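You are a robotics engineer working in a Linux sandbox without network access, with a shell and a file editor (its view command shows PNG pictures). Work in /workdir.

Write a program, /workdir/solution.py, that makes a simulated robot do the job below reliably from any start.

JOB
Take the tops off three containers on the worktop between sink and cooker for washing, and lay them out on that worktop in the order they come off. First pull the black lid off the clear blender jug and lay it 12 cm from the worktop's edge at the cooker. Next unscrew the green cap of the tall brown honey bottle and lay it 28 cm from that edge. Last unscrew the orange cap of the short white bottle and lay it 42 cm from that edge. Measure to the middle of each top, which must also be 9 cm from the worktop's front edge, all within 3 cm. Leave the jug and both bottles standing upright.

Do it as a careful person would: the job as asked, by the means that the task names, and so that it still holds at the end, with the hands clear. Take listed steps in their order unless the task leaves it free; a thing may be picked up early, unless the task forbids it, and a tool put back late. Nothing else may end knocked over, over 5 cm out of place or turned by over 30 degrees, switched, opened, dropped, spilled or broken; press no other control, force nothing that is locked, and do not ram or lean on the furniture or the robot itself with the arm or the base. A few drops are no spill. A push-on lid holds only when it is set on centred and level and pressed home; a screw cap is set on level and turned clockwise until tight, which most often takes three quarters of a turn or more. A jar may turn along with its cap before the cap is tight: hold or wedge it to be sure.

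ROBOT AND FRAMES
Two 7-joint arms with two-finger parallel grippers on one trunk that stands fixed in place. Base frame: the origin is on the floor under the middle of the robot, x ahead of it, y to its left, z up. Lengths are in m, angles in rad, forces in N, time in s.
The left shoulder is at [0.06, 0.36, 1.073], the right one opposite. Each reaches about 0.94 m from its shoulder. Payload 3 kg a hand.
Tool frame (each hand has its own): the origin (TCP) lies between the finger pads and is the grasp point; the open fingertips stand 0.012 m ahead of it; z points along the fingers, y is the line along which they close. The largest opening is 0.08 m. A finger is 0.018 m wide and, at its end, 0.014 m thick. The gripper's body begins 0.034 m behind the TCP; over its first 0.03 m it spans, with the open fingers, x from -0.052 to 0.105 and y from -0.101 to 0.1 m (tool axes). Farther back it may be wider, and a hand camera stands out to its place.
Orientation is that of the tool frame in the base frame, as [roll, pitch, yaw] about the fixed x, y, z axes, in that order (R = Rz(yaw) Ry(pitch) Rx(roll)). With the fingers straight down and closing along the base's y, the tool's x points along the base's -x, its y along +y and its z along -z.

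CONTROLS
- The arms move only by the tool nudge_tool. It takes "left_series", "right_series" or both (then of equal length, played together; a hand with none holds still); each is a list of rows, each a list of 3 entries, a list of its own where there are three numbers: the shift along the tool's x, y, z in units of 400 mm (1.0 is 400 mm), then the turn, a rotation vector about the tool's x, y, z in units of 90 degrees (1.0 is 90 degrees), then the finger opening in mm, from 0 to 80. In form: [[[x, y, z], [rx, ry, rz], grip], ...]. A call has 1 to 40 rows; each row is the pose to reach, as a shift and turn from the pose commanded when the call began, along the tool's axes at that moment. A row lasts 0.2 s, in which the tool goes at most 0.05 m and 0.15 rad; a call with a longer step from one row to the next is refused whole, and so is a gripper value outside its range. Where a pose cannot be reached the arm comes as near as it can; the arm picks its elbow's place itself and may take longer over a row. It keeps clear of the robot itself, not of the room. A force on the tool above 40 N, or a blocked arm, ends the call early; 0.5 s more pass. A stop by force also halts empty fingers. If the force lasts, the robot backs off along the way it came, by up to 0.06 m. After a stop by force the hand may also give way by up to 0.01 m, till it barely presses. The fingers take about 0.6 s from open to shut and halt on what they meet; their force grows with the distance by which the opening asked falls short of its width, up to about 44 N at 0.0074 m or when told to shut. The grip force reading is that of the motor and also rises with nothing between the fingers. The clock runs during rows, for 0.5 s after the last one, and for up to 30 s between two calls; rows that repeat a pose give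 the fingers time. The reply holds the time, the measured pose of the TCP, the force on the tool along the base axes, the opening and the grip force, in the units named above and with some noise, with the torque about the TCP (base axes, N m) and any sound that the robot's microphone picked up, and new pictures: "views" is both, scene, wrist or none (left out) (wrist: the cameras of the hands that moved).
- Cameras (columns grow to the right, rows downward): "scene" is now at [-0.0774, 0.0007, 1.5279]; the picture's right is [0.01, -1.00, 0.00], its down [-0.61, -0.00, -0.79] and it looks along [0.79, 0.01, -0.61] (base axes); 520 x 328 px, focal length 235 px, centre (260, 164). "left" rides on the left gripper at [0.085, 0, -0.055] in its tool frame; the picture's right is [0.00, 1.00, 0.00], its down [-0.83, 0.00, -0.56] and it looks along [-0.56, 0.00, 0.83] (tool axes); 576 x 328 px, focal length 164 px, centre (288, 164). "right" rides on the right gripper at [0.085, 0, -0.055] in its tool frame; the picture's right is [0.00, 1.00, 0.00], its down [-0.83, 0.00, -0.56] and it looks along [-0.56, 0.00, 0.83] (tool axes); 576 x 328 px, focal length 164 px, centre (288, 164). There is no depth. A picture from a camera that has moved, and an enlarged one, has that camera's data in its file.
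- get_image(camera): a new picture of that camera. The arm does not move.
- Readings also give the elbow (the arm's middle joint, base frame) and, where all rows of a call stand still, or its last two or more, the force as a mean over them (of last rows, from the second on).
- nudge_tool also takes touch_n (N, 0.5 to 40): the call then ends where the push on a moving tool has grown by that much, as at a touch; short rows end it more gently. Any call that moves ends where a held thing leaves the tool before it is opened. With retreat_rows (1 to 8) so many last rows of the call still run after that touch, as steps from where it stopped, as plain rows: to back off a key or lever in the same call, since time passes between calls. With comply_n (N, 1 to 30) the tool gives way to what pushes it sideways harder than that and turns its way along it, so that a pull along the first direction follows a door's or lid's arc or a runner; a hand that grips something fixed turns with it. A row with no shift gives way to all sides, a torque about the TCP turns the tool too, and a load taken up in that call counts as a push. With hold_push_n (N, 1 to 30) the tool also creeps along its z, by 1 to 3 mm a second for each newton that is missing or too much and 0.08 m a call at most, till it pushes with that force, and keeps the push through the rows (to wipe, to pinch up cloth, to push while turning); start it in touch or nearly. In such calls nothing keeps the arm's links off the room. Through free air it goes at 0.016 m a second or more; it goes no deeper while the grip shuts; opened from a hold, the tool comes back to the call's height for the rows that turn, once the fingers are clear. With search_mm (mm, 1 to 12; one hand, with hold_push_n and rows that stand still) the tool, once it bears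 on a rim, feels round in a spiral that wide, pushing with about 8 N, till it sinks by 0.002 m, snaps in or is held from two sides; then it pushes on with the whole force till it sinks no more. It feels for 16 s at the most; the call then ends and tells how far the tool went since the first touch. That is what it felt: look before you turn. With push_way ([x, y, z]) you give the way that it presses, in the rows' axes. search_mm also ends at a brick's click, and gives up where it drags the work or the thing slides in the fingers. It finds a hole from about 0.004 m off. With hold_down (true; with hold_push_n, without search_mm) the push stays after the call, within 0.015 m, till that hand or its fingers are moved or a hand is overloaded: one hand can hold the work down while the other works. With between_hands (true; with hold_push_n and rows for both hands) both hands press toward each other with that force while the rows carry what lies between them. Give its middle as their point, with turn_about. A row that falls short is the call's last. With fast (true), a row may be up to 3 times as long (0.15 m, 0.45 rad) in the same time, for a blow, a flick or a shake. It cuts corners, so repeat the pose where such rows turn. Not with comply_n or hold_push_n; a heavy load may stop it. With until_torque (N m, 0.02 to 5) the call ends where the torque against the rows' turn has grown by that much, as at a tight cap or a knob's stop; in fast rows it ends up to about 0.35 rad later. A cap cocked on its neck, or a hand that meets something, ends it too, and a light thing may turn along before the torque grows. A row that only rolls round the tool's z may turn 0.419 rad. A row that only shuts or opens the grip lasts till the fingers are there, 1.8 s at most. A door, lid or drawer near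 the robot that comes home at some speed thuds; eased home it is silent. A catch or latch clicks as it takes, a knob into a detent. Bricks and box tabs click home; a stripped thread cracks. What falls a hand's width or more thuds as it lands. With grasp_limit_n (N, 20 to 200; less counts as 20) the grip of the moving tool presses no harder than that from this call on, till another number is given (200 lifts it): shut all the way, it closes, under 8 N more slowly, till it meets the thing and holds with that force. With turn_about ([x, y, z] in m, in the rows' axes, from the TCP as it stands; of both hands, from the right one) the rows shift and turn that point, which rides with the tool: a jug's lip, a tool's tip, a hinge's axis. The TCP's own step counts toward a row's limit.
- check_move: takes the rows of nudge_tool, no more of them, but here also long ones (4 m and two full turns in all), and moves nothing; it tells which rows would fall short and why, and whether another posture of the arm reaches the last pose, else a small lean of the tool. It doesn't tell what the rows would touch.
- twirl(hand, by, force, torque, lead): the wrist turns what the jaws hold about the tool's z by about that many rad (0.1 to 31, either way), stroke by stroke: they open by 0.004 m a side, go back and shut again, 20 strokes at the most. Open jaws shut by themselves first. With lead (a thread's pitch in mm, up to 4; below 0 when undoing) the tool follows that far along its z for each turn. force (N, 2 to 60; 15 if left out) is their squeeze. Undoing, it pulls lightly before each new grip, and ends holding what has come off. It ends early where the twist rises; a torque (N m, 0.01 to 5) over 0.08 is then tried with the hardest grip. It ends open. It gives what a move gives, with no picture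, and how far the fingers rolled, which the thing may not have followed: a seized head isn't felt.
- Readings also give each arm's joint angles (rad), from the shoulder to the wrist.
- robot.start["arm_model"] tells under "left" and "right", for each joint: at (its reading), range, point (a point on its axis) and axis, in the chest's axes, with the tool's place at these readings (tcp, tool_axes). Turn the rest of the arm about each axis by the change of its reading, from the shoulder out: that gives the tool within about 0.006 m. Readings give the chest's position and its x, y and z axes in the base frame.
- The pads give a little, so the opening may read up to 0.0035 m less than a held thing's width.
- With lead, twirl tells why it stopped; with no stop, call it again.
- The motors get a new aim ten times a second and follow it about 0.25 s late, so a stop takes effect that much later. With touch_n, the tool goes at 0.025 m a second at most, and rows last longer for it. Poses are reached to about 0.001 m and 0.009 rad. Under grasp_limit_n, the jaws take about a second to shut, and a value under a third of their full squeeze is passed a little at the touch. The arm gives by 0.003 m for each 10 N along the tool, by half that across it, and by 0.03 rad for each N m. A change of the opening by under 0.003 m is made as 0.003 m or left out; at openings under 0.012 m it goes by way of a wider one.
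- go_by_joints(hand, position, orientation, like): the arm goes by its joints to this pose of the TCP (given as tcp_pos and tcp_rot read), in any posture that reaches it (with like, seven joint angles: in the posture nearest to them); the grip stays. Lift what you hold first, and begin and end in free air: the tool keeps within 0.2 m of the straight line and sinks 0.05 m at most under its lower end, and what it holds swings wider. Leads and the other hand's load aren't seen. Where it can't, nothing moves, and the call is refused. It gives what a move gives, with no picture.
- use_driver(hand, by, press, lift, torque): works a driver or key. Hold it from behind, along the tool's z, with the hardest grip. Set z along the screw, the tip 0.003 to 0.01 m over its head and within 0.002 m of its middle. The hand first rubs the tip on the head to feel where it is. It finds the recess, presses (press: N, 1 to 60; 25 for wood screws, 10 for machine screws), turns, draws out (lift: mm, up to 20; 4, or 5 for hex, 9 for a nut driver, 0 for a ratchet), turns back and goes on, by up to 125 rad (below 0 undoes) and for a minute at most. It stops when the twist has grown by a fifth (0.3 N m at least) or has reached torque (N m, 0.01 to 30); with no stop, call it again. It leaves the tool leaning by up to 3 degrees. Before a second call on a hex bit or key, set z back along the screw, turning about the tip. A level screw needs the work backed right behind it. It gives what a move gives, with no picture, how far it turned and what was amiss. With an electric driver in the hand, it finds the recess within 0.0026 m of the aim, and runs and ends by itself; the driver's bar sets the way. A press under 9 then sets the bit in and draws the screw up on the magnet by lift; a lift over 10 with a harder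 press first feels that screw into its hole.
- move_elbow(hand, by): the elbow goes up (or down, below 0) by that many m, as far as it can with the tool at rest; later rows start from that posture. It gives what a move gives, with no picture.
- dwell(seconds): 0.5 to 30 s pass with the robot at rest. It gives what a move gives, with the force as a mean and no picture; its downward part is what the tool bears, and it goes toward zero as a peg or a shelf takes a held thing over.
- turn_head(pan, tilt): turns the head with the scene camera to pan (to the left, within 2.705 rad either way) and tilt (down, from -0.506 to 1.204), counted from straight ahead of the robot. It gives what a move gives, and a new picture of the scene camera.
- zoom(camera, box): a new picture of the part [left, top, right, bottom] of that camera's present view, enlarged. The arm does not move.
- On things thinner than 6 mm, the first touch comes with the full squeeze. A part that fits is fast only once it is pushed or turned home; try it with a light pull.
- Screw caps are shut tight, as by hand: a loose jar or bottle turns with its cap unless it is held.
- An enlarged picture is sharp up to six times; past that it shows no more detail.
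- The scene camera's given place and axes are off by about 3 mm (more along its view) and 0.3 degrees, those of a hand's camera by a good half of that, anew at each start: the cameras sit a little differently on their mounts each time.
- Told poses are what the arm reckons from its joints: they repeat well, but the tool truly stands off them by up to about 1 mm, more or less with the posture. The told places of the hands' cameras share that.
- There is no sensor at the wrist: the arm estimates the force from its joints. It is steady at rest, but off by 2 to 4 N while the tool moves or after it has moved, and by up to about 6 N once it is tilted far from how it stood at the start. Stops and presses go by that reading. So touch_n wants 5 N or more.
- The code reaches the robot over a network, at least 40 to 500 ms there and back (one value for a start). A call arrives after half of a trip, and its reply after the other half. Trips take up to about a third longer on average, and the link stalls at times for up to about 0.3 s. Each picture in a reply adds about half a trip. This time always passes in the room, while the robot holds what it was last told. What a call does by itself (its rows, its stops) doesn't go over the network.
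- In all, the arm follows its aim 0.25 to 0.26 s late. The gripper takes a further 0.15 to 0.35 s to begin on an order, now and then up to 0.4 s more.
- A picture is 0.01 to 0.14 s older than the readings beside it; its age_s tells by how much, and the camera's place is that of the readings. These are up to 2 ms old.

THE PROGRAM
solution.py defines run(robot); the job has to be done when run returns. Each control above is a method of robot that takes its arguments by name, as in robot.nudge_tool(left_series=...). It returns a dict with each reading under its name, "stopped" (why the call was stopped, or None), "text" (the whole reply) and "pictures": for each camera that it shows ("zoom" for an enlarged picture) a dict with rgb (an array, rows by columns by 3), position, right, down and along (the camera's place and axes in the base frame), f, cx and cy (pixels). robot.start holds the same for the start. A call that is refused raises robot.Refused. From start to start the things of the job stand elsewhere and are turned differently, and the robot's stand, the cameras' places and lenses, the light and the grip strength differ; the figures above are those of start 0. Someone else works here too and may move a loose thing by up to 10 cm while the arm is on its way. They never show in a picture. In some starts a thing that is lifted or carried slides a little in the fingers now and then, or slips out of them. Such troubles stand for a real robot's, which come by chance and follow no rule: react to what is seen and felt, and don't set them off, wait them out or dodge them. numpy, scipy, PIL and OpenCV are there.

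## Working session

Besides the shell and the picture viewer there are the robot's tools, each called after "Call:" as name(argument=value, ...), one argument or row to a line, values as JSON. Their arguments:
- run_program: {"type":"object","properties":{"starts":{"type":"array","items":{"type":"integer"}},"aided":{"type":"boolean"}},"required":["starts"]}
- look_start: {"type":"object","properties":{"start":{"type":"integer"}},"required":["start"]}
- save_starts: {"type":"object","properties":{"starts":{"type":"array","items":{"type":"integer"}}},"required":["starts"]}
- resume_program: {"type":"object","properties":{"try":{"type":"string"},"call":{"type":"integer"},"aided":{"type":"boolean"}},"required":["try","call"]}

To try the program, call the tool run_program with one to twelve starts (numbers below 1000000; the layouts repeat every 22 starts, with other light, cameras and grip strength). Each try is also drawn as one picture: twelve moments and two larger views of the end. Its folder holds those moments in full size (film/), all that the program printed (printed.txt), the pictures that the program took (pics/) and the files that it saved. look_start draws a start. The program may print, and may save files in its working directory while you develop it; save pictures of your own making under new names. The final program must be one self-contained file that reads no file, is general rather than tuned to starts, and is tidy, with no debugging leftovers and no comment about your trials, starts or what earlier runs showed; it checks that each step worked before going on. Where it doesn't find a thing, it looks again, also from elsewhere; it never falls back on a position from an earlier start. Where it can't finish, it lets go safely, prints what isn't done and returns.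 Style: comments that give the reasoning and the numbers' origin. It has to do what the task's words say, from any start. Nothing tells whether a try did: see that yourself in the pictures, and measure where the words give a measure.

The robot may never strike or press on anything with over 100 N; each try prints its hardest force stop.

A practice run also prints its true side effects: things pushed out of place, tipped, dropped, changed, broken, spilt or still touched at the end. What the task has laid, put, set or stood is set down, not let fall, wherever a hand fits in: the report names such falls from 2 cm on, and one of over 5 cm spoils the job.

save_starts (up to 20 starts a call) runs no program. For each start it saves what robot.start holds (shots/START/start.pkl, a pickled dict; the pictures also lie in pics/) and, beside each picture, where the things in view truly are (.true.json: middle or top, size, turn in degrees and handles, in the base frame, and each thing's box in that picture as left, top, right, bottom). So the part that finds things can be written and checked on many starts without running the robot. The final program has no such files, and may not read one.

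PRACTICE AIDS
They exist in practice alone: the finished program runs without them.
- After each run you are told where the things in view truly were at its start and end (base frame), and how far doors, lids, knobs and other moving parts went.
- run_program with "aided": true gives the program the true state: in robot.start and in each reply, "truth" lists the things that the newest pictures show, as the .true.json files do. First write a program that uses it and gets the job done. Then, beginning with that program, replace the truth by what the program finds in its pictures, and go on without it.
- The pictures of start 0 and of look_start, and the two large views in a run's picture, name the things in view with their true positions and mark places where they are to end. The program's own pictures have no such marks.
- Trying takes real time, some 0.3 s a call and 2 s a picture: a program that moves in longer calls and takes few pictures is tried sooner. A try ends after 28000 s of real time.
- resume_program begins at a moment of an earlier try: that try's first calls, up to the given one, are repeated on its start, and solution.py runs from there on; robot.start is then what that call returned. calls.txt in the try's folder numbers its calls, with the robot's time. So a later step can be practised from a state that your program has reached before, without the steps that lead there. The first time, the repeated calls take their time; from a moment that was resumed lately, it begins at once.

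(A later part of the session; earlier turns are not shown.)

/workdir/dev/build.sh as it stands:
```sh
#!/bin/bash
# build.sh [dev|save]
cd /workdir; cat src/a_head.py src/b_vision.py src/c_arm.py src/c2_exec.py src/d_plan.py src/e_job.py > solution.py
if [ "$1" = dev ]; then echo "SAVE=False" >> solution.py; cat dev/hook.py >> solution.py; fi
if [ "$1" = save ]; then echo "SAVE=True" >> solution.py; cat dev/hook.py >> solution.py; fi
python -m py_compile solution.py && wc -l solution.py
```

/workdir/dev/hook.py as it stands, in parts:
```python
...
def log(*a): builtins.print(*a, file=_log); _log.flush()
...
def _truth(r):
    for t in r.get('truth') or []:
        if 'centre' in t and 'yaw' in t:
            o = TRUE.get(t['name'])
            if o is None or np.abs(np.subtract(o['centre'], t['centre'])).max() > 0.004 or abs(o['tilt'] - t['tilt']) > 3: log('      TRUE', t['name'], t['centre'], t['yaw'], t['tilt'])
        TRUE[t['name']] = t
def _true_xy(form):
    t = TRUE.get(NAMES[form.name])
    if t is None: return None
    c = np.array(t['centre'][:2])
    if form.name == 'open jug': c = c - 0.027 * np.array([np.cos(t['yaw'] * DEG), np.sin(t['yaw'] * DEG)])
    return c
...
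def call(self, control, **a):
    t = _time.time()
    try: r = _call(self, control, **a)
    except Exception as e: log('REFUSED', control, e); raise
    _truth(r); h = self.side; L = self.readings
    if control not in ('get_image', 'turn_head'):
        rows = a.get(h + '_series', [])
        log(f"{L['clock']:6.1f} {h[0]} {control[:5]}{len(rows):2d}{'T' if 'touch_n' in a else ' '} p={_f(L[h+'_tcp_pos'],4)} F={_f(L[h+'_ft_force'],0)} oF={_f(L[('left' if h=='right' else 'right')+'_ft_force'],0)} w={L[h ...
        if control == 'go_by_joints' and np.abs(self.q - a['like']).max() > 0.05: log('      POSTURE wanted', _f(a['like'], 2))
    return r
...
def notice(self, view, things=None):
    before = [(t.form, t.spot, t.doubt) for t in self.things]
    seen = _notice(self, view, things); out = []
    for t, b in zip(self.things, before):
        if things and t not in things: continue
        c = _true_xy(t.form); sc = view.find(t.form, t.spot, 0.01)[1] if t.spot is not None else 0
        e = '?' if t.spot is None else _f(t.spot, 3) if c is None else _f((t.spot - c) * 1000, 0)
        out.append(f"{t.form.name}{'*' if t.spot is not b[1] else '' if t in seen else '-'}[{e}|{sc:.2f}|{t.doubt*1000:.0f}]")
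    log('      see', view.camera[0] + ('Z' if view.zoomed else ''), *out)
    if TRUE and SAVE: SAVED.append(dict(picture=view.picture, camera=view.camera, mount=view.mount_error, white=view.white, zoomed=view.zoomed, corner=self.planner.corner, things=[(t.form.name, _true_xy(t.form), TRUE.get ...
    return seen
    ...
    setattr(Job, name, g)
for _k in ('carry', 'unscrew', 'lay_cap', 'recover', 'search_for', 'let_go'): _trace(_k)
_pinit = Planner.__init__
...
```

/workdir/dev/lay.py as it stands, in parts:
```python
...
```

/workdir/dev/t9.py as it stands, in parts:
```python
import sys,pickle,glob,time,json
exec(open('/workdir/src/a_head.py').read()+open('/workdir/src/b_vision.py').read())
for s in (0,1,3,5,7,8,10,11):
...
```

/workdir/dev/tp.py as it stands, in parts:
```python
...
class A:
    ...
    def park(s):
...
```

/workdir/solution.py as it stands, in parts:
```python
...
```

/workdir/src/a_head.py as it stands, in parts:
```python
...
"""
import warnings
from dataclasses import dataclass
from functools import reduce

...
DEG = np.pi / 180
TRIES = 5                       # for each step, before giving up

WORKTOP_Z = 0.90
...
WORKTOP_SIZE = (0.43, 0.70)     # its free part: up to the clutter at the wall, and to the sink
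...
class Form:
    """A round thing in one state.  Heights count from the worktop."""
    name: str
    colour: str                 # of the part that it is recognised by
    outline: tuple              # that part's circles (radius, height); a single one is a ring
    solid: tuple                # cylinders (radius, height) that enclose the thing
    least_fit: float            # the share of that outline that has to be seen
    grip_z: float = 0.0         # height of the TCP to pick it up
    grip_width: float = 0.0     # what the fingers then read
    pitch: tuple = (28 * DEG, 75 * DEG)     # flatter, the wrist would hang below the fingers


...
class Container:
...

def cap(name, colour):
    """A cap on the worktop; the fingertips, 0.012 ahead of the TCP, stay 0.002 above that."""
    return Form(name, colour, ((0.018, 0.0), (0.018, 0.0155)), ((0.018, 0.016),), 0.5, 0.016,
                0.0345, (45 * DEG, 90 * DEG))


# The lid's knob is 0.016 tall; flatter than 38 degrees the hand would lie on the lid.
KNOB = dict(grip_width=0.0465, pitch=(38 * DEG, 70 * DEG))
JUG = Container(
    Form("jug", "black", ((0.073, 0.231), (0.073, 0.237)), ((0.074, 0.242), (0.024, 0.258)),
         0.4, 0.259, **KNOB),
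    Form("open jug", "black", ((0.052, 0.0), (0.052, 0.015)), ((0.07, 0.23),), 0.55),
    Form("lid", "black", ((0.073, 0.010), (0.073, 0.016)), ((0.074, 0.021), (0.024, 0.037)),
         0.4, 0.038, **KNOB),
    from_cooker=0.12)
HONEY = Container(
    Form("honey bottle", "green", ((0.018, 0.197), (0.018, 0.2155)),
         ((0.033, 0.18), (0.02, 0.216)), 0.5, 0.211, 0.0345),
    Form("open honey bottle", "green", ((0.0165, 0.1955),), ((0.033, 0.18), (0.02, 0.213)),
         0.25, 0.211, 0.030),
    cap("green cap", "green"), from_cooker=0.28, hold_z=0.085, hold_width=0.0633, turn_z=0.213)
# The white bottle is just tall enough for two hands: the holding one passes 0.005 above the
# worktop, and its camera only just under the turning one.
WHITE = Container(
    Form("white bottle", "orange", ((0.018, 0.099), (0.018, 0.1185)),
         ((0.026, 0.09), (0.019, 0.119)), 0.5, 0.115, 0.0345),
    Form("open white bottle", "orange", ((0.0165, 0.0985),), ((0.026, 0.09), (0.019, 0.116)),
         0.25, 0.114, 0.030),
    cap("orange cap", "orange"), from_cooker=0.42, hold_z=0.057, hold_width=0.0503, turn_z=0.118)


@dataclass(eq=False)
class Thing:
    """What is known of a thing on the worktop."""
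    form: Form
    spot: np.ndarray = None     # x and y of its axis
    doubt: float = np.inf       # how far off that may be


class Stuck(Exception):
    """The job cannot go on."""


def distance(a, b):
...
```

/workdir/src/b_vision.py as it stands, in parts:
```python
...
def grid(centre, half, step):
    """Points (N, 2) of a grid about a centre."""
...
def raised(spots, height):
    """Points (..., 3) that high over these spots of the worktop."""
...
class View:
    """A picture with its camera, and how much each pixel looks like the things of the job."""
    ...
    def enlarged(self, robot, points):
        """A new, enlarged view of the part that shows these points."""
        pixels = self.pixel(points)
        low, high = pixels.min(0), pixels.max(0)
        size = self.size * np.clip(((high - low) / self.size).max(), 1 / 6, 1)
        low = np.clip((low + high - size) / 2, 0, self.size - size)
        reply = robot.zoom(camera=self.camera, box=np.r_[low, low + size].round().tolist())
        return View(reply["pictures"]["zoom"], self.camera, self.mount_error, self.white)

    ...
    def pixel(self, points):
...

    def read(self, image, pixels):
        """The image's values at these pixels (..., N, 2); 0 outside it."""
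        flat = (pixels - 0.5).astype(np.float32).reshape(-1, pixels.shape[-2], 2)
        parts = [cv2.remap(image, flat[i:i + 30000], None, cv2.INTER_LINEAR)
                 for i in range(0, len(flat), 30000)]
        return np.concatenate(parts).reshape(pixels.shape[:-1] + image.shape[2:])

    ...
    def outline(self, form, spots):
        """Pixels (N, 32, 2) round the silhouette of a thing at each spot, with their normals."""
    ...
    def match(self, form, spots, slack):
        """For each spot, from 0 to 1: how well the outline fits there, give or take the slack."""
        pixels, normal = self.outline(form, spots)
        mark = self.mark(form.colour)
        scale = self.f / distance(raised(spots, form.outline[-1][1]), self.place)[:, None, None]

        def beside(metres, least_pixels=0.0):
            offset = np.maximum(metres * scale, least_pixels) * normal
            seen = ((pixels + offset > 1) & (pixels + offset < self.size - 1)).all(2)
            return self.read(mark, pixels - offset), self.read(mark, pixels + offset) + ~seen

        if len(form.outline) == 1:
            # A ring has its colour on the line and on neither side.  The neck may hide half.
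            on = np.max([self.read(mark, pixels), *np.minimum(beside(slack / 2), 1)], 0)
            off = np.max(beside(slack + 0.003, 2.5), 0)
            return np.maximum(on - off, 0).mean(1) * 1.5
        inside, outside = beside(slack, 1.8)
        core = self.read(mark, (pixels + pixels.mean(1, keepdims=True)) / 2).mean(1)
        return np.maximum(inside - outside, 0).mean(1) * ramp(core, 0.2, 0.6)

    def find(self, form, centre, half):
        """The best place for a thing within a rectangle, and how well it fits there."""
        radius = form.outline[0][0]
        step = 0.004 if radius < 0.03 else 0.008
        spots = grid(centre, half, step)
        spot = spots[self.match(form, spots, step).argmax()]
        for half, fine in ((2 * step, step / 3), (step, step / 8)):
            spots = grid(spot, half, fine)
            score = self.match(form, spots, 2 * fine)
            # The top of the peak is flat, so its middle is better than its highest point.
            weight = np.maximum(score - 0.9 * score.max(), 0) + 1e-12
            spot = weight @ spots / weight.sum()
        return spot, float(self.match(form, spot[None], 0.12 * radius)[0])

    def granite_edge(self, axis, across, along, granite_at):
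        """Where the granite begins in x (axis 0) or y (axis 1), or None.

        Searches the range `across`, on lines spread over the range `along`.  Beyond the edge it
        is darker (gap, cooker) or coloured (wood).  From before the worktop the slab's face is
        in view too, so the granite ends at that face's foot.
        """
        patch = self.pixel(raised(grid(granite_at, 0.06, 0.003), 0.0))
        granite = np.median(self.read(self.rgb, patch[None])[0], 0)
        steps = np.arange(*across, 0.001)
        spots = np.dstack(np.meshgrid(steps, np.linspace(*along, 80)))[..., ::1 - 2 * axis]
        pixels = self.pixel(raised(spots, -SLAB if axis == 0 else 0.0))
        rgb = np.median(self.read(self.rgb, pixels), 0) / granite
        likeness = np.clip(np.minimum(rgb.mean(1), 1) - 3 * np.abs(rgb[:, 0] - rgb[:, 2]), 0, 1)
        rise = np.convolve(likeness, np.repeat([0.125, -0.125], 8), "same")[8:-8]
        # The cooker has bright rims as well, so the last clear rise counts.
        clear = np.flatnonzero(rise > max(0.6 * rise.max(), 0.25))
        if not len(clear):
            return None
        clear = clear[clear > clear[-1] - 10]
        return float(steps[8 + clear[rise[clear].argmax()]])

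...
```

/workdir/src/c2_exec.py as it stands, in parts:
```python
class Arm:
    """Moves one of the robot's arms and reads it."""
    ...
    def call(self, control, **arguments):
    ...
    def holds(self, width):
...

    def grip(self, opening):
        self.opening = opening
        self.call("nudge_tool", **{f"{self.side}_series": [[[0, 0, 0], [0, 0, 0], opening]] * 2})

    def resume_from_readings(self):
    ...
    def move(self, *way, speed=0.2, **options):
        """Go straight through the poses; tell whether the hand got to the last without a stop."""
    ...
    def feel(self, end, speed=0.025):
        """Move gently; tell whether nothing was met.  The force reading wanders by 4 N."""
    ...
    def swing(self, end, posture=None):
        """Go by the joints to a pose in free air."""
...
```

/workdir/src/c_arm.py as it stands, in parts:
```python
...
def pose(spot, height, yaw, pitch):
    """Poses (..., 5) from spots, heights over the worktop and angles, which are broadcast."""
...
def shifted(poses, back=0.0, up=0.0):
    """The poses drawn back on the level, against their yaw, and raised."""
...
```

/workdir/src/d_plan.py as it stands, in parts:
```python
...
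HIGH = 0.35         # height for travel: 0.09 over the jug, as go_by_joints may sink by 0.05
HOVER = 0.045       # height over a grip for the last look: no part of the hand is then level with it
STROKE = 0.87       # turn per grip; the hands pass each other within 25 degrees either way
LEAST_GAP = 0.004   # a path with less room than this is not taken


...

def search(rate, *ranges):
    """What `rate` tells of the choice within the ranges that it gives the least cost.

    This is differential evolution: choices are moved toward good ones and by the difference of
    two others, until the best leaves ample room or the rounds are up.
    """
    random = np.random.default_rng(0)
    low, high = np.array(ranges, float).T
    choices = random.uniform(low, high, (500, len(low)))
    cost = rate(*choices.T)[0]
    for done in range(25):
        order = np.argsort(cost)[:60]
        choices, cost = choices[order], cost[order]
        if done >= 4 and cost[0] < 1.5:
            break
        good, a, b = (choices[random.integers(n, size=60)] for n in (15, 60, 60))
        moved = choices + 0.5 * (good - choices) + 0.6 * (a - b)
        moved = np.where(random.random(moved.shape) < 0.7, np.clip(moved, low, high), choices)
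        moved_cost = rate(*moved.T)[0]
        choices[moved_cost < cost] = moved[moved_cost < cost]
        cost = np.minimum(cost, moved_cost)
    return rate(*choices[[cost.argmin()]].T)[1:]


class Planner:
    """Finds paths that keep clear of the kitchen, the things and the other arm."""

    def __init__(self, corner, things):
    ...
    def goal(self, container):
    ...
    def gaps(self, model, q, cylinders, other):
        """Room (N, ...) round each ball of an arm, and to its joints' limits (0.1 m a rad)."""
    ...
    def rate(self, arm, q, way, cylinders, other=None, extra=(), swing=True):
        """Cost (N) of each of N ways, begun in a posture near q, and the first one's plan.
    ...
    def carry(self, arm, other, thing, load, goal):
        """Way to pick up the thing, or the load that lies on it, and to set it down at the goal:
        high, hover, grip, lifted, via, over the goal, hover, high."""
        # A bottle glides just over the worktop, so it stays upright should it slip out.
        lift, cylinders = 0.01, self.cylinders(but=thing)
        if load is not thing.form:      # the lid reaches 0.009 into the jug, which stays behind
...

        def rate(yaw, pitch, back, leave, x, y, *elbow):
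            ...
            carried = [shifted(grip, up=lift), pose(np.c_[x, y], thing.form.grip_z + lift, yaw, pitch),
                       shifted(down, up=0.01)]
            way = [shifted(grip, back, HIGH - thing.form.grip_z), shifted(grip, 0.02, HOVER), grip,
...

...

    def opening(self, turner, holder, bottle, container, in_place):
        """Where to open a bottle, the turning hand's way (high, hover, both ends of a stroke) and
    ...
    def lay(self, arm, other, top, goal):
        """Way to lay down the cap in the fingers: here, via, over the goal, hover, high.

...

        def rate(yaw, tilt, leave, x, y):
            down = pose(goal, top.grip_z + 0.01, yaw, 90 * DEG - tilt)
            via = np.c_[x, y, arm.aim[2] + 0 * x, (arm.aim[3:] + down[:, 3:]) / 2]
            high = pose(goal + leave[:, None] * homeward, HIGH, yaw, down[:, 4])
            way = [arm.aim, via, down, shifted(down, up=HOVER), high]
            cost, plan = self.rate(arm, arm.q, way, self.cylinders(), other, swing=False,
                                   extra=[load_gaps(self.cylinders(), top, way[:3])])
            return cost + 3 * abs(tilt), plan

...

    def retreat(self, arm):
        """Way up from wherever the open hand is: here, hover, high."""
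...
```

```bash
cd /workdir && cp -r src dev/src_v1 && python - <<'E'
import re
def sub(f, a, b):
    s=open(f).read(); assert s.count(a)==1, (f,a,s.count(a)); open(f,'w').write(s.replace(a,b))
f='src/a_head.py'
sub(f,'import warnings\nfrom dataclasses','import warnings\nfrom collections import Counter\nfrom dataclasses')
sub(f,'TRIES = 5                       # for each step, before giving up\n','TRIES = 10                      # for each step; a mere change of plan counts as one\nRANDOM = np.random.default_rng(0)\n')
sub(f,'''    outline: tuple              # that part's circles (radius, height); a single one is a ring''','''    shape: str                  # of that part: disc, ring or collar
    outline: tuple              # that part's circles (radius, height)''')
s=open(f).read()
s=s[:s.index('def cap(name')]+'''def cap(name, colour):
    """A cap on the worktop; the fingertips, 0.012 ahead of the TCP, stay 0.004 above that."""
    return Form(name, colour, "disc", ((0.018, 0.0), (0.018, 0.0155)), ((0.018, 0.016),), 0.5,
                0.016, 0.0345, (45 * DEG, 90 * DEG))


# The lid's knob is 0.016 tall; flatter than 38 degrees the hand would lie on the lid.
KNOB = dict(grip_width=0.0465, pitch=(38 * DEG, 70 * DEG))
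JUG = Container(
    Form("jug", "black", "disc", ((0.073, 0.231), (0.073, 0.237)),
         ((0.074, 0.242), (0.024, 0.258)), 0.4, 0.259, **KNOB),
    Form("open jug", "black", "collar", ((0.053, 0.012),), ((0.07, 0.23),), 0.52),
    Form("lid", "black", "disc", ((0.073, 0.010), (0.073, 0.016)),
         ((0.074, 0.021), (0.024, 0.037)), 0.4, 0.038, **KNOB),
    from_cooker=0.12)
# An open bottle is recognised by the coloured ring that its cap leaves on the neck.
HONEY = Container(
    Form("honey bottle", "green", "disc", ((0.018, 0.197), (0.018, 0.2155)),
         ((0.033, 0.18), (0.02, 0.216)), 0.5, 0.211, 0.0345),
    Form("open honey bottle", "green", "ring", ((0.0165, 0.1955),),
         ((0.033, 0.18), (0.02, 0.213)), 0.25, 0.211, 0.030),
    cap("green cap", "green"), from_cooker=0.28, hold_z=0.085, hold_width=0.0633, turn_z=0.215)
# The white bottle is just tall enough for two hands: the holding one passes 0.005 above the
# worktop, and its camera only just under the turning one.
WHITE = Container(
    Form("white bottle", "orange", "disc", ((0.018, 0.099), (0.018, 0.1185)),
         ((0.026, 0.09), (0.019, 0.119)), 0.5, 0.115, 0.0345),
    Form("open white bottle", "orange", "ring", ((0.0165, 0.0985),),
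         ((0.026, 0.09), (0.019, 0.116)), 0.25, 0.114, 0.030),
    cap("orange cap", "orange"), from_cooker=0.42, hold_z=0.057, hold_width=0.0503, turn_z=0.118)


'''+s[s.index('@dataclass(eq=False)'):]
s=s.replace('"""The job cannot go on."""','"""A try at a step cannot go on."""')
open(f,'w').write(s)

f='src/b_vision.py'
sub(f,'''        pixels, normal = self.outline(form, spots)
        mark = self.mark(form.colour)
''','''        mark = self.mark(form.colour)
        if form.shape == "collar":
            return self.match_collar(mark, *form.outline[0], spots, slack)
        pixels, normal = self.outline(form, spots)
''')
sub(f,'''            seen = ((pixels + offset > 1) & (pixels + offset < self.size - 1)).all(2)
            return self.read(mark, pixels - offset), self.read(mark, pixels + offset) + ~seen

        if len(form.outline) == 1:''','''            return self.read(mark, pixels - offset), self.read(mark, pixels + offset, beyond=1)

        if form.shape == "ring":''')
sub(f,'''    def find(self, form''','''    def match_collar(self, mark, radius, height, spots, slack):
        """All that shows of the clear jug is the near side of the collar at its foot: a band with
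        granite before it and, through the wall, granite above it.  Glare takes a third."""
        angle = np.arctan2(*(self.place[:2] - spots).T[::-1])[:, None] + np.linspace(-1.3, 1.3, 16)
        outward = np.dstack([np.cos(angle), np.sin(angle)])

        def at(wider, z, beyond):
            points = raised(spots[:, None] + (radius + wider) * outward, z)
            return self.read(mark, self.pixel(points), beyond)

        off = np.maximum(at(slack + 0.002, 0.0, 1), at(-slack, 2 * height + 0.004, 1))
        return np.maximum(at(0.0, height, 0) - off, 0).mean(1) * 1.5

    def find(self, form''')
sub(f,'''    def read(self, image, pixels):
        """The image's values at these pixels (..., N, 2); 0 outside it."""''','''    def read(self, image, pixels, beyond=0):
        """The image's values at these pixels (..., N, 2), or `beyond` outside it."""''')
sub(f,'''        parts = [cv2.remap(image, flat[i:i + 30000], None, cv2.INTER_LINEAR)
                 for i in range(0, len(flat), 30000)]''','''        parts = [cv2.remap(image, flat[i:i + 30000], None, cv2.INTER_LINEAR, borderValue=beyond)
                 for i in range(0, len(flat), 30000)]       # OpenCV takes no more rows at once''')

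f='src/c2_exec.py'
sub(f,'''    def grip(self, opening):
        self.opening = opening
        self.call("nudge_tool", **{f"{self.side}_series": [[[0, 0, 0], [0, 0, 0], opening]] * 2})
''','''    def grip(self, *openings):
        """Take the fingers through these openings (mm); the last is repeated to give them time."""
        self.opening = openings[-1]
        rows = [[[0, 0, 0], [0, 0, 0], opening] for opening in (*openings, self.opening)]
        self.call("nudge_tool", **{f"{self.side}_series": rows})

    def release(self):
        """Open the hand.  Strain in the arm or the pads would flick a light thing aside, so the
        arm first aims at where it is, and the squeeze eases off in steps."""
        if self.opening == 0:
            self.move(np.r_[self.readings[f"{self.side}_tcp_pos"], self.aim[3:]])
            self.grip(*np.clip(1000 * self.width() + np.array([-4, 0, 4]), 0, 80).tolist(), 80)
        if self.opening < 80 or self.width() < 0.078:
            self.grip(80)

    def put_down(self, lowest):
        """Lower the load till it stands, at most to that height of the TCP, and let go."""
        floor, touched = pose(self.aim[:2], lowest, *self.aim[3:]), np.inf
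        # A touch may be just the force reading's wander, so it has to come twice at one height.
        while not self.feel(floor, 0.012) and touched - self.aim[2] > 0.003:
            touched = self.aim[2]
        self.release()
''')

f='src/d_plan.py'
s=open(f).read()
a=s.index('def search(rate'); b=s.index('class Planner')
s=s[:a]+'''def evolve(rate, low, high):
    """A choice within the bounds that `rate` gives a low cost, by differential evolution: choices
    are moved toward good ones and by the difference of two others.  Returns cost and choice."""
    choices = RANDOM.uniform(low, high, (500, len(low)))
    cost = rate(*choices.T)[0]
    for done in range(25):
        order = np.argsort(cost)[:60]
        choices, cost = choices[order], cost[order]
        if done >= 4 and cost[0] < 1.5:     # ample room
            break
        good, a, b = (choices[RANDOM.integers(n, size=60)] for n in (15, 60, 60))
        moved = choices + 0.5 * (good - choices) + 0.6 * (a - b)
        moved = np.where(RANDOM.random(moved.shape) < 0.7, np.clip(moved, low, high), choices)
        moved_cost = rate(*moved.T)[0]
        choices[moved_cost < cost] = moved[moved_cost < cost]
        cost = np.minimum(cost, moved_cost)
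    return cost.min(), choices[cost.argmin()].tolist()


def search(rate, *ranges):
    """What `rate` tells of the best choice within the ranges."""
    low, high = np.array(ranges, float).T
    found = [evolve(rate, low, high)]
    # A cramped result, unless it is hopeless, may be just the wrong one of several gaps.
    while len(found) < 4 and 3 < min(found)[0] < 100:
        found.append(evolve(rate, low, high))
    return rate(*np.array(min(found)[1])[:, None])[1:]


'''+s[b:]
s=s.replace('LEAST_GAP = 0.004   # a path with less room than this is not taken\n','''GLIDE = 0.015       # lift of a bottle: more than it can slide in the fingers, too little to topple it
LEAST_GAP = 0.004   # a path with less room than this is not taken
AMPLE_GAP = 0.012   # and with more than this, no better one is sought
''')
s=s.replace('''        # A bottle glides just over the worktop, so it stays upright should it slip out.
        lift, cylinders = 0.01, self''','''        lift, cylinders = GLIDE, self''').replace('shifted(down, up=0.01)]','shifted(down, up=GLIDE)]').replace('top.grip_z + 0.01, yaw','top.grip_z + GLIDE, yaw')
open(f,'w').write(s)
E
cat > src/e_job.py <<'E'


# ----------------------------------------------------------------------------------- the job

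class Job:
    def __init__(self, robot):
        readings = dict(robot.start)
        self.robot = robot
        self.left, self.right = Arm(robot, "left", readings), Arm(robot, "right", readings)
        self.containers = {kind: Thing(kind.closed) for kind in (JUG, HONEY, WHITE)}
        self.things = list(self.containers.values())    # all that stands on the worktop
        self.tops = {}          # those that have come off
        self.homes = {}         # where the bottles belong that the robot has moved
        self.planner = None     # till the worktop is found
        self.checked = False    # all has been looked over since a thing was last handled

    def other(self, arm):
        return self.right if arm is self.left else self.left

    # Looking.

    def head_view(self):
        """The head's enlarged view of the space that the arms reach at the worktop's height."""
        self.left.park()
        self.right.park()
        reply = self.left.call("turn_head", pan=0.0, tilt=RANDOM.uniform(0.5, 0.65))
        space = np.array([(0.7, -0.45, 0.9), (0.7, 0.45, 0.9), (0.48, 0, 0.88), (0.95, 0, 1.17)])
        return View(reply["pictures"]["scene"], "scene").enlarged(self.robot, space)

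    def find_corner(self):
        """Find the worktop's front corner at the cooker: roughly with the head, starting from
        the jug, which stands near it; then closely with the hand."""
        far = self.head_view()
        x, y = far.find(JUG.closed, (0.85, 0.0), (0.3, 0.5))[0]
        front = far.granite_edge(0, (x - 0.45, x - 0.05), (y, y + 0.4), (x - 0.12, y + 0.15))
        strip = front + 0.02, front + 0.18      # free of the things, which stand farther back
        side = far.granite_edge(1, (y - 0.4, y + 0.05), strip, (front + 0.08, y + 0.1))
        self.right.swing(pose((front - 0.08, side + 0.1), HIGH, 0.2, 40 * DEG))
        close, granite = self.right.view(), (front + 0.08, side + 0.15)
        corner = np.array([
            close.granite_edge(0, (front - 0.04, front + 0.04), (side + 0.03, side + 0.35), granite),
            close.granite_edge(1, (side - 0.04, side + 0.04), strip, granite)])
        self.planner = Planner(corner, self.things)
        self.notice(far)
        self.notice(close)
        self.look_round(self.things)

    def notice(self, view, things=None):
        """Update the things' places from a view; return those that it shows."""
        for kind, top in list(self.tops.items()):
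            # A top that has slipped from the fingers may have fallen back on its container.
            container = self.containers[kind]
            if top.doubt == np.inf and view.find(kind.closed, container.spot, 0.02)[1] > 0.7:
                container.form = kind.closed
                self.things.remove(self.tops.pop(kind))
        size, seen = np.array(WORKTOP_SIZE), []
        for thing in things or self.things:
            # A thing is sought where it was; then, with more proof as it may just be hidden
            # there, as far off as someone may have moved it, or if it is lost, everywhere.
            areas = [(self.planner.corner + size / 2, size / 2 + 0.02, 1.2)]
            if thing.doubt < np.inf:
                areas = [(thing.spot, 0.13, 1.4)]
            if thing.spot is not None:
                areas.insert(0, (thing.spot, 0.025, 1.0))
            for centre, half, proof in areas:
                spot, fit = view.find(thing.form, centre, half)
                doubt = view.doubt(raised(spot, thing.form.outline[-1][1]))
                if fit >= proof * thing.form.least_fit and doubt < view.worst_doubt:
                    thing.seen_at(spot, doubt / min(fit, 1) ** 2)   # half hidden: far less sure
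                    seen.append(thing)
                    break
        return seen

    def look(self, arm, *targets):
        """Look at all things with a hand, and closely at some; return those that are seen."""
        view = arm.view()
        seen = self.notice(view)
        for target in targets:
            radius, height = target.form.outline[-1]
            if target in self.things and target.spot is not None and radius < 0.03:
                about = raised(grid(target.spot, 0.045, 0.09), height)
                if view.shows(about.mean(0)):
                    seen += self.notice(view.enlarged(self.robot, about), [target])
        return seen

    def look_round(self, wanted):
        """Look from one place after another till these things are seen; the rest count as lost.

        The places vary a little, so that the next round sees past whatever was in the way.
        """
        places = [(self.left, -0.06, 0.52), (self.right, -0.06, 0.12),
                  (self.left, 0.08, 0.42), (self.right, 0.08, 0.26)]
        if len(wanted) == 1 and wanted[0].spot is not None:
            places.sort(key=lambda place: distance(self.planner.corner + place[1:], wanted[0].spot))
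        for arm, *spot in places:
            if wanted:
                self.other(arm).park()
                spot = self.planner.corner + spot + RANDOM.uniform(-0.04, 0.04, 2)
                arm.swing(pose(spot, HIGH, 0.0, 42 * DEG))
                seen = self.look(arm, *wanted)
                wanted = [thing for thing in wanted if thing in self.things and thing not in seen]
        for thing in wanted:
            thing.doubt = np.inf

    def search_for(self, thing):
        self.notice(self.head_view())
        self.look_round([thing] if thing in self.things else [])

    def check_all(self):
        """See each top on the worktop, and each container's rim or foot where it is if upright."""
        self.look_round(self.things)
        self.checked = True

    def spots(self):
        return np.array([thing.spot for thing in self.things])

    def unchanged(self, arm, target, planned):
        """Look; tell whether the target is seen, and all stands within 0.01 of where planned."""
        if target not in self.look(arm, target):
            target.doubt = np.inf
            return False
        return distance(self.spots(), planned).max() < 0.01

    # Carrying.

    def let_go(self, arm):
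        """Put down what the hand holds, where it is, and raise the hand clear of everything."""
        if arm.opening == 0 and arm.width() > 0.01:
            arm.put_down(HONEY.top.grip_z)
        arm.release()
        if self.planner and arm.aim[2] < WORKTOP_Z + HIGH - 0.01:
            arm.move(*self.planner.retreat(arm).way[1:], speed=0.12)

    def take_off(self, kind):
        """Book a container as open; return its top."""
        container = self.containers[kind]
        container.form = kind.opened
        self.tops[kind] = Thing(kind.top, container.spot)
        self.things.append(self.tops[kind])
        return self.tops[kind]

    def deliver(self, arm, load, way, way_up):
        """Take the load along the way, set it down at its end and see that it stands there."""
        self.checked = False
        width = load.form.grip_width
        arrived = all(arm.holds(width) and arm.move(end, speed=speed) for end, speed in way)
        load.spot, load.doubt = arm.aim[:2], np.inf
        if not (arrived and arm.holds(width)):
            raise Stuck("it was stopped on the way" if arm.holds(width) else
                        f"the {load.form.name} slipped from the fingers")
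        arm.put_down(load.form.grip_z - 0.006)
        arm.move(way_up[0], speed=0.08)
        self.look(arm, load)
        arm.move(*way_up[1:])

    def plan_carry(self, thing, load, goal):
        """An arm and its plan: the nearer arm, unless that is cramped and the other less so."""
        plans = {}
        for arm in sorted((self.left, self.right),
                          key=lambda arm: distance([thing.spot, goal], arm.shoulder).max()):
            self.other(arm).park()
            plans[arm] = self.planner.carry(arm, self.other(arm), thing, load, goal)
            if plans[arm].gap > AMPLE_GAP:
                break
        arm = max(plans, key=lambda arm: plans[arm].gap)
        if plans[arm].gap < LEAST_GAP:
            raise Stuck(f"there is no room to carry the {load.name}")
        self.other(arm).park()
        return arm, plans[arm]

    def carry(self, thing, goal):
        """Carry a thing, or the lid off the jug, to the goal, unless the plan proves out of date."""
        form = JUG.top if thing.form is JUG.closed else thing.form
        arm, plan = self.plan_carry(thing, form, goal)
        high, hover, grip, lifted, via, over, *way_up = plan.way
        planned = self.spots()

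        def aimed(planned_pose):
            return np.r_[planned_pose[:2] + thing.spot - grip[:2], planned_pose[2:]]

        arm.swing(high, plan.posture)
        if not self.unchanged(arm, thing, planned):
            return
        if arm.move(aimed(hover), speed=0.15) and self.unchanged(arm, thing, planned):
            if arm.feel(aimed(grip)):
                arm.grip(0)
        if not arm.holds(form.grip_width):
            self.let_go(arm)
            self.unchanged(arm, thing, planned)
            return
        way = [(aimed(lifted), 0.04), (via, 0.12), (over, 0.12)]
        if form is not thing.form:
            thing = self.take_off(JUG)
        elif thing in self.containers.values():
            self.homes.setdefault(thing, thing.spot)
        self.deliver(arm, thing, way, way_up)

    def put_back(self, bottle):
        """Return a bottle to where it stood.  The hand keeps its angles, so it isn't turned."""
        if distance(bottle.spot, self.homes[bottle]) > 0.02:
            self.carry(bottle, self.homes[bottle])
        else:
            del self.homes[bottle]

    # Opening.

    def open(self, kind):
        """Take a top off and lay it down, or first get its bottle to where both hands can work."""
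        container, turner, holder = self.containers[kind], self.left, self.right
        if kind is JUG:
            return self.carry(container, self.planner.goal(JUG))
        holder.park()
        _, turning, holding = self.planner.opening(turner, holder, container, kind, True)
        gap = min(turning.gap, holding.gap)
        if gap < AMPLE_GAP:
            spot, *plans = self.planner.opening(turner, holder, container, kind, False)
            if min(plan.gap for plan in plans) > max(gap, 0) + LEAST_GAP:
                return self.carry(container, spot)
        if gap < LEAST_GAP:
            raise Stuck(f"there is no room to open the {kind.closed.name}")
        if self.unscrew(kind, turning, holding):
            plan = self.planner.lay(turner, holder, kind.top, self.planner.goal(kind))
            top = self.take_off(kind)
            if plan.gap < 0:
                raise Stuck(f"there is no room to lay the {kind.top.name} down")
            self.deliver(turner, top, [(end, 0.15) for end in plan.way[1:3]], plan.way[3:])

    def unscrew(self, kind, turning, holding):
        """Hold the bottle and turn its cap off; tell whether it came off."""
        bottle, turner, holder = self.containers[kind], self.left, self.right
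        high, hover, start, end = turning.way
        rest, abreast, near, hold = holding.way
        planned = self.spots()

        def aimed(planned_pose):
            return np.r_[planned_pose[:2] + bottle.spot - start[:2], planned_pose[2:]]

        turner.swing(high, turning.posture)
        if not self.unchanged(turner, bottle, planned):
            return False
        holder.swing(rest, holding.posture)
        came_off = False
        if (turner.move(aimed(hover), speed=0.15) and self.unchanged(turner, bottle, planned)
                and holder.move(abreast, aimed(near), speed=0.15)
                and self.unchanged(turner, bottle, planned) and holder.feel(aimed(hold))):
            holder.grip(0)
            # The grip has centred the bottle between its fingers, so look once more.
            bottle.doubt *= 2
            if holder.holds(kind.hold_width) and self.unchanged(turner, bottle, planned):
                turner.grip(52)
                came_off = turner.feel(aimed(start)) and self.turn_cap(kind, end[3] - start[3])
        if came_off:
            turner.move(shifted(turner.aim, up=0.03), speed=0.05)
        else:
            self.let_go(turner)
        holder.release()
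        if distance(holder.aim[:3], rest[:3]) > 0.01:
            holder.move(shifted(holder.aim, 0.07), speed=0.08)
            holder.move(abreast, rest)
        holder.aside = True
        return came_off

    def turn_cap(self, kind, stroke):
        """Turn the cap anticlockwise, grip by grip, till it lifts freely; tell whether it did."""
        turner, start = self.left, self.left.aim
        for count in range(1, 25):
            turner.grip(0)
            if not (turner.holds(kind.top.grip_width) and self.right.holds(kind.hold_width)):
                break
            # The cap rises 0.003 a turn; a cap that does not follow must not be left behind.
            end = start + (0, 0, min(0.003 * count * stroke / (2 * np.pi), 0.003), stroke, 0)
            if not turner.move(end):
                break
            # No cap comes off in less than three quarters of a turn.
            if count * stroke > 1.5 * np.pi:
                if turner.feel(shifted(end, up=0.012), 0.012):
                    return turner.holds(kind.top.grip_width)
                turner.move(end)
            turner.grip(52)
            turner.move(end - (0, 0, 0, stroke, 0))
        return False

    # The order of work.

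    def to_do(self):
        """The steps that are left, by what was last seen: (words, method, arguments)."""
        if self.planner is None:
            yield "find the worktop's edges", self.find_corner
        for thing in self.things:
            if thing.doubt == np.inf:
                yield f"find the {thing.form.name}", self.search_for, thing
        for kind, container in self.containers.items():
            top = self.tops.get(kind)
            if top is None:
                yield f"take off the {kind.top.name} and lay it down", self.open, kind
            # Half of the 0.03 that the job allows is left for the cameras' errors.
            elif distance(top.spot, self.planner.goal(kind)) > 0.015:
                yield f"lay the {kind.top.name} right", self.carry, top, self.planner.goal(kind)
            if container in self.homes:
                yield f"put the {kind.closed.name} back", self.put_back, container
        if not self.checked:
            yield "look all over", self.check_all

    def work(self):
        """Do the first step that is left, again and again, till none is or one keeps failing."""
        tries = Counter()
        while steps := list(self.to_do()):
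            words, step, *arguments = steps[0]
            tries[words] += 1
            if tries[words] > TRIES:
                break
            try:
                step(*arguments)
            except (Stuck, self.robot.Refused) as reason:
                print(f"A try to {words} failed: {reason}.")
                self.let_go(self.left)
                self.let_go(self.right)
        self.left.park()
        self.right.park()


def run(robot):
    job = Job(robot)
    try:
        job.work()
    except (Stuck, robot.Refused) as reason:
        print(f"Stopped: {reason}.")
    left_over = [words for words, *_ in job.to_do()]
    print(f"Not done: {'; '.join(left_over)}." if left_over else "The three tops are laid out.")
E
python - <<'E'
def sub(f, a, b):
    s=open(f).read(); assert s.count(a)==1, (f,a,s.count(a)); open(f,'w').write(s.replace(a,b))
sub('/workdir/src/a_head.py','''    doubt: float = np.inf       # how far off that may be
''','''    doubt: float = np.inf       # how far off that may be; endless while the thing is lost

    def seen_at(self, spot, doubt):
        """A sighting counts if it is about as sure as the last, or proves that one out of date."""
        if doubt < 1.3 * self.doubt or distance(spot, self.spot) > doubt + self.doubt:
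            self.spot, self.doubt = spot, doubt
''')
f='/workdir/src/b_vision.py'
sub(f,'''    def read(self, image''','''    def shows(self, point):
        return (np.abs(self.pixel(point) - self.size / 2) < self.size / 2).all()

    def read(self, image''')
sub(f,'''(axis 1), or None.''','''(axis 1).''')
sub(f,'''        if not len(clear):
            return None''','''        if not len(clear):
            raise Stuck("an edge of the worktop does not show")''')
f='/workdir/dev/hook.py'
sub(f,"('carry', 'unscrew', 'lay_cap', 'recover', 'search_for', 'let_go')","('carry', 'unscrew', 'search_for', 'let_go', 'check_all')")
sub(f,"    if t is None: return None\n","    if t is None or 'yaw' not in t: return None\n")
sub(f,"if 'centre' in t and 'yaw' in t:","if 'centre' in t and 'yaw' in t and 'fork' not in t['name'] and 'spoon' not in t['name']:")
sub(f,"    for t, b in zip(self.things, before):\n","    for t in self.things:\n        b = before[t]\n")
sub(f,"before = [(t.form, t.spot, t.doubt) for t in self.things]","before = {t: (t.form, t.spot, t.doubt) for t in self.things}")
open(f,'a').write("def print(*a): builtins.print(*a); log('== PRINT', *a)\n")
E
dev/build.sh dev; nproc; (python dev/tp.py 0 1 2 3 4 5 6 7 8 9 10 > dev/o1.txt 2>&1 &) ; timeout 550 python dev/tp.py 11 12 13 14 15 16 17 18 19 20 21 > dev/o2.txt 2>&1; cat dev/o1.txt dev/o2.txt | cut -c1-230
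```

```text
1145 solution.py
2
0 15 lid 18[11,38] | go 40[30,54] @0.09,0.49 t 38 h 32[9,0] lay 26[150,90] back 40[44,53] | go 18[-10,73] @0.05,0.33 t 15 h 30[-8,0] lay 25[67,91] back 17[-4,75] 26s
1 15 lid 17[7,61] | go 40[18,46] @0.09,0.64 t 36 h 31[9,0] lay 26[107,90] back 40[12,57] | t 20 h 15[5,0] lay 26[240,92] 12s
2 15 lid 17[17,62] | go 40[-16,48] @0.09,0.58 t 40 h 28[23,0] lay 26[135,90] back 38[-10,61] | go 40[23,45] @0.09,0.57 t 40 h 15[21,0] lay 26[144,90] back 40[30,43] 16s
3 15 lid 17[13,61] | t 40 h 29[20,0] lay 26[113,90] | go 40[-6,64] @0.20,0.46 t 31 h 15[12,0] lay 26[213,90] back 40[-15,64] 11s
4 13 lid 17[12,59] | go 40[10,48] @0.09,0.53 t 40 h 32[12,0] lay 26[123,90] back 40[39,33] | go 19[-15,38] @0.09,0.57 t 40 h 15[15,0] lay 26[129,90] back 13[-17,55] 20s
5 15 lid 18[7,53] | go 40[-0,39] @0.09,0.64 t 38 h 26[14,0] lay 26[123,94] back 40[11,40] | go 40[3,54] @0.09,0.58 t 40 h 15[11,0] lay 26[147,90] back 34[-6,72] 26s
6 15 lid 17[17,57] | go 40[3,46] @0.07,0.60 t 39 h 31[19,0] lay 26[99,90] back 40[21,36] | t 40 h 15[16,0] lay 26[2,90] 13s
7 17 lid 18[11,47] | go 40[19,45] @0.10,0.54 t 34 h 32[1,0] lay 26[126,92] back 40[43,60] | go 25[53,75] @0.05,0.64 t 17 h 26[10,0] lay 22[240,93] back 29[53,74] 23s
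8 15 lid 17[4,60] | go 18[-43,28] @0.11,0.51 t 38 h 31[3,0] lay 26[120,90] back 17[-40,30] | go 39[19,31] @0.09,0.57 t 34 h 15[16,0] lay 26[43,90] back 40[25,30] 18s
9 14 lid 17[12,63] | go 15[-49,33] @0.09,0.49 t 39 h 29[4,0] lay 26[43,89] back 14[-47,48] | t 34 h 15[27,0] lay 26[68,90] 12s
10 15 lid 17[12,59] | go 40[4,34] @0.14,0.56 t 40 h 29[16,0] lay 26[122,90] back 40[-0,39] | go 37[-42,40] @0.09,0.57 t 40 h 15[15,0] lay 26[49,90] back 23[-42,52] 24s
11 10 lid 18[10,47] | go 40[7,30] @0.05,0.64 t 15 h 10<10>[-4,0] lay 26[217,91] back 40[16,28] | go 40[18,75] @0.09,0.56 t 40 h 15[14,0] lay 26[38,89] back 40[57,75] 35s
12 15 lid 17[12,60] | go 28[-37,30] @0.08,0.47 t 37 h 28[4,0] lay 26[44,90] back 23[-37,34] | t 36 h 15[19,0] lay 26[71,90] 14s
13 15 lid 17[11,58] | go 40[8,34] @0.08,0.49 t 40 h 30[12,0] lay 26[108,90] back 40[11,30] | t 40 h 15[13,0] lay 26[17,89] 14s
14 15 lid 17[16,58] | go 40[36,50] @0.06,0.64 t 21 h 22[11,0] lay 26[96,90] back 40[40,72] | go 18[49,46] @0.05,0.33 t 15 h 29[-6,0] lay 26[97,93] back 17[39,38] 40s
15 15 lid 17[13,63] | go 40[26,39] @0.12,0.51 t 40 h 27[17,0] lay 26[128,90] back 40[50,33] | t 40 h 15[27,0] lay 26[130,90] 11s
16 15 lid 17[13,62] | go 40[16,55] @0.08,0.55 t 40 h 31[10,0] lay 26[78,90] back 40[53,30] | go 28[3,29] @0.09,0.57 t 40 h 15[18,0] lay 26[45,89] back 33[8,32] 13s
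17 15 lid 17[12,62] | go 30[-2,53] @0.13,0.53 t 40 h 27[20,0] lay 26[139,90] back 32[34,51] | go 40[17,30] @0.09,0.57 t 40 h 15[20,0] lay 26[137,90] back 40[33,28] 20s
18 15 lid 17[18,61] | go 40[9,71] @0.12,0.51 t 40 h 28[20,0] lay 26[135,90] back 40[38,66] | go 32[14,39] @0.09,0.62 t 40 h 15[24,0] lay 26[208,90] back 29[6,53] 17s
19 15 lid 17[13,60] | go 40[-2,65] @0.10,0.49 t 40 h 30[8,0] lay 26[126,90] back 40[-5,75] | go 40[50,66] @0.09,0.58 t 40 h 15[16,0] lay 25[143,98] back 40[33,74] 18s
20 15 lid 17[12,57] | go 40[44,45] @0.09,0.55 t 37 h 30[8,0] lay 26[34,90] back 40[55,28] | go 40[39,52] @0.09,0.57 t 40 h 15[15,0] lay 26[33,90] back 40[33,53] 21s
21 15 lid 18[16,54] | t 40 h 29[19,0] lay 26[130,90] | go 18[-26,54] @0.05,0.33 t 15 h 30[-10,0] lay 25[54,90] back 17[-28,57] 14s
```

```bash
cd /workdir && python - <<'E'
def sub(f, a, b):
    s=open(f).read(); assert s.count(a)==1, (f,a,s.count(a)); open(f,'w').write(s.replace(a,b))
f='src/d_plan.py'
sub(f,"high, hover, grip, lifted, via, over the goal, hover, high.","high, hover, grip, lifted, via, over the goal, down, hover, high.")
sub(f,"shifted(down, up=GLIDE)]","shifted(down, up=GLIDE), down]")
sub(f,"here, via, over the goal, hover, high.","here, via, over the goal, down, hover, high.")
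sub(f,"down = pose(goal, top.grip_z + GLIDE, yaw","down = pose(goal, top.grip_z, yaw")
sub(f,"way = [arm.aim, via, down, shifted(down, up=HOVER), high]","way = [arm.aim, via, shifted(down, up=GLIDE), down, shifted(down, up=HOVER + 0.01), high]")
sub(f,"top, way[:3])])","top, way[:4])])")
f='src/e_job.py'
sub(f,"lifted, via, over, *way_up = plan.way","lifted, via, over, _, *way_up = plan.way")
sub(f,"plan.way[1:3]], plan.way[3:])","plan.way[1:3]], plan.way[4:])")
E
dev/build.sh dev; nohup python dev/tp.py $(seq 22 120) > dev/o1.txt 2>&1 &
```

```text
1145 solution.py
```

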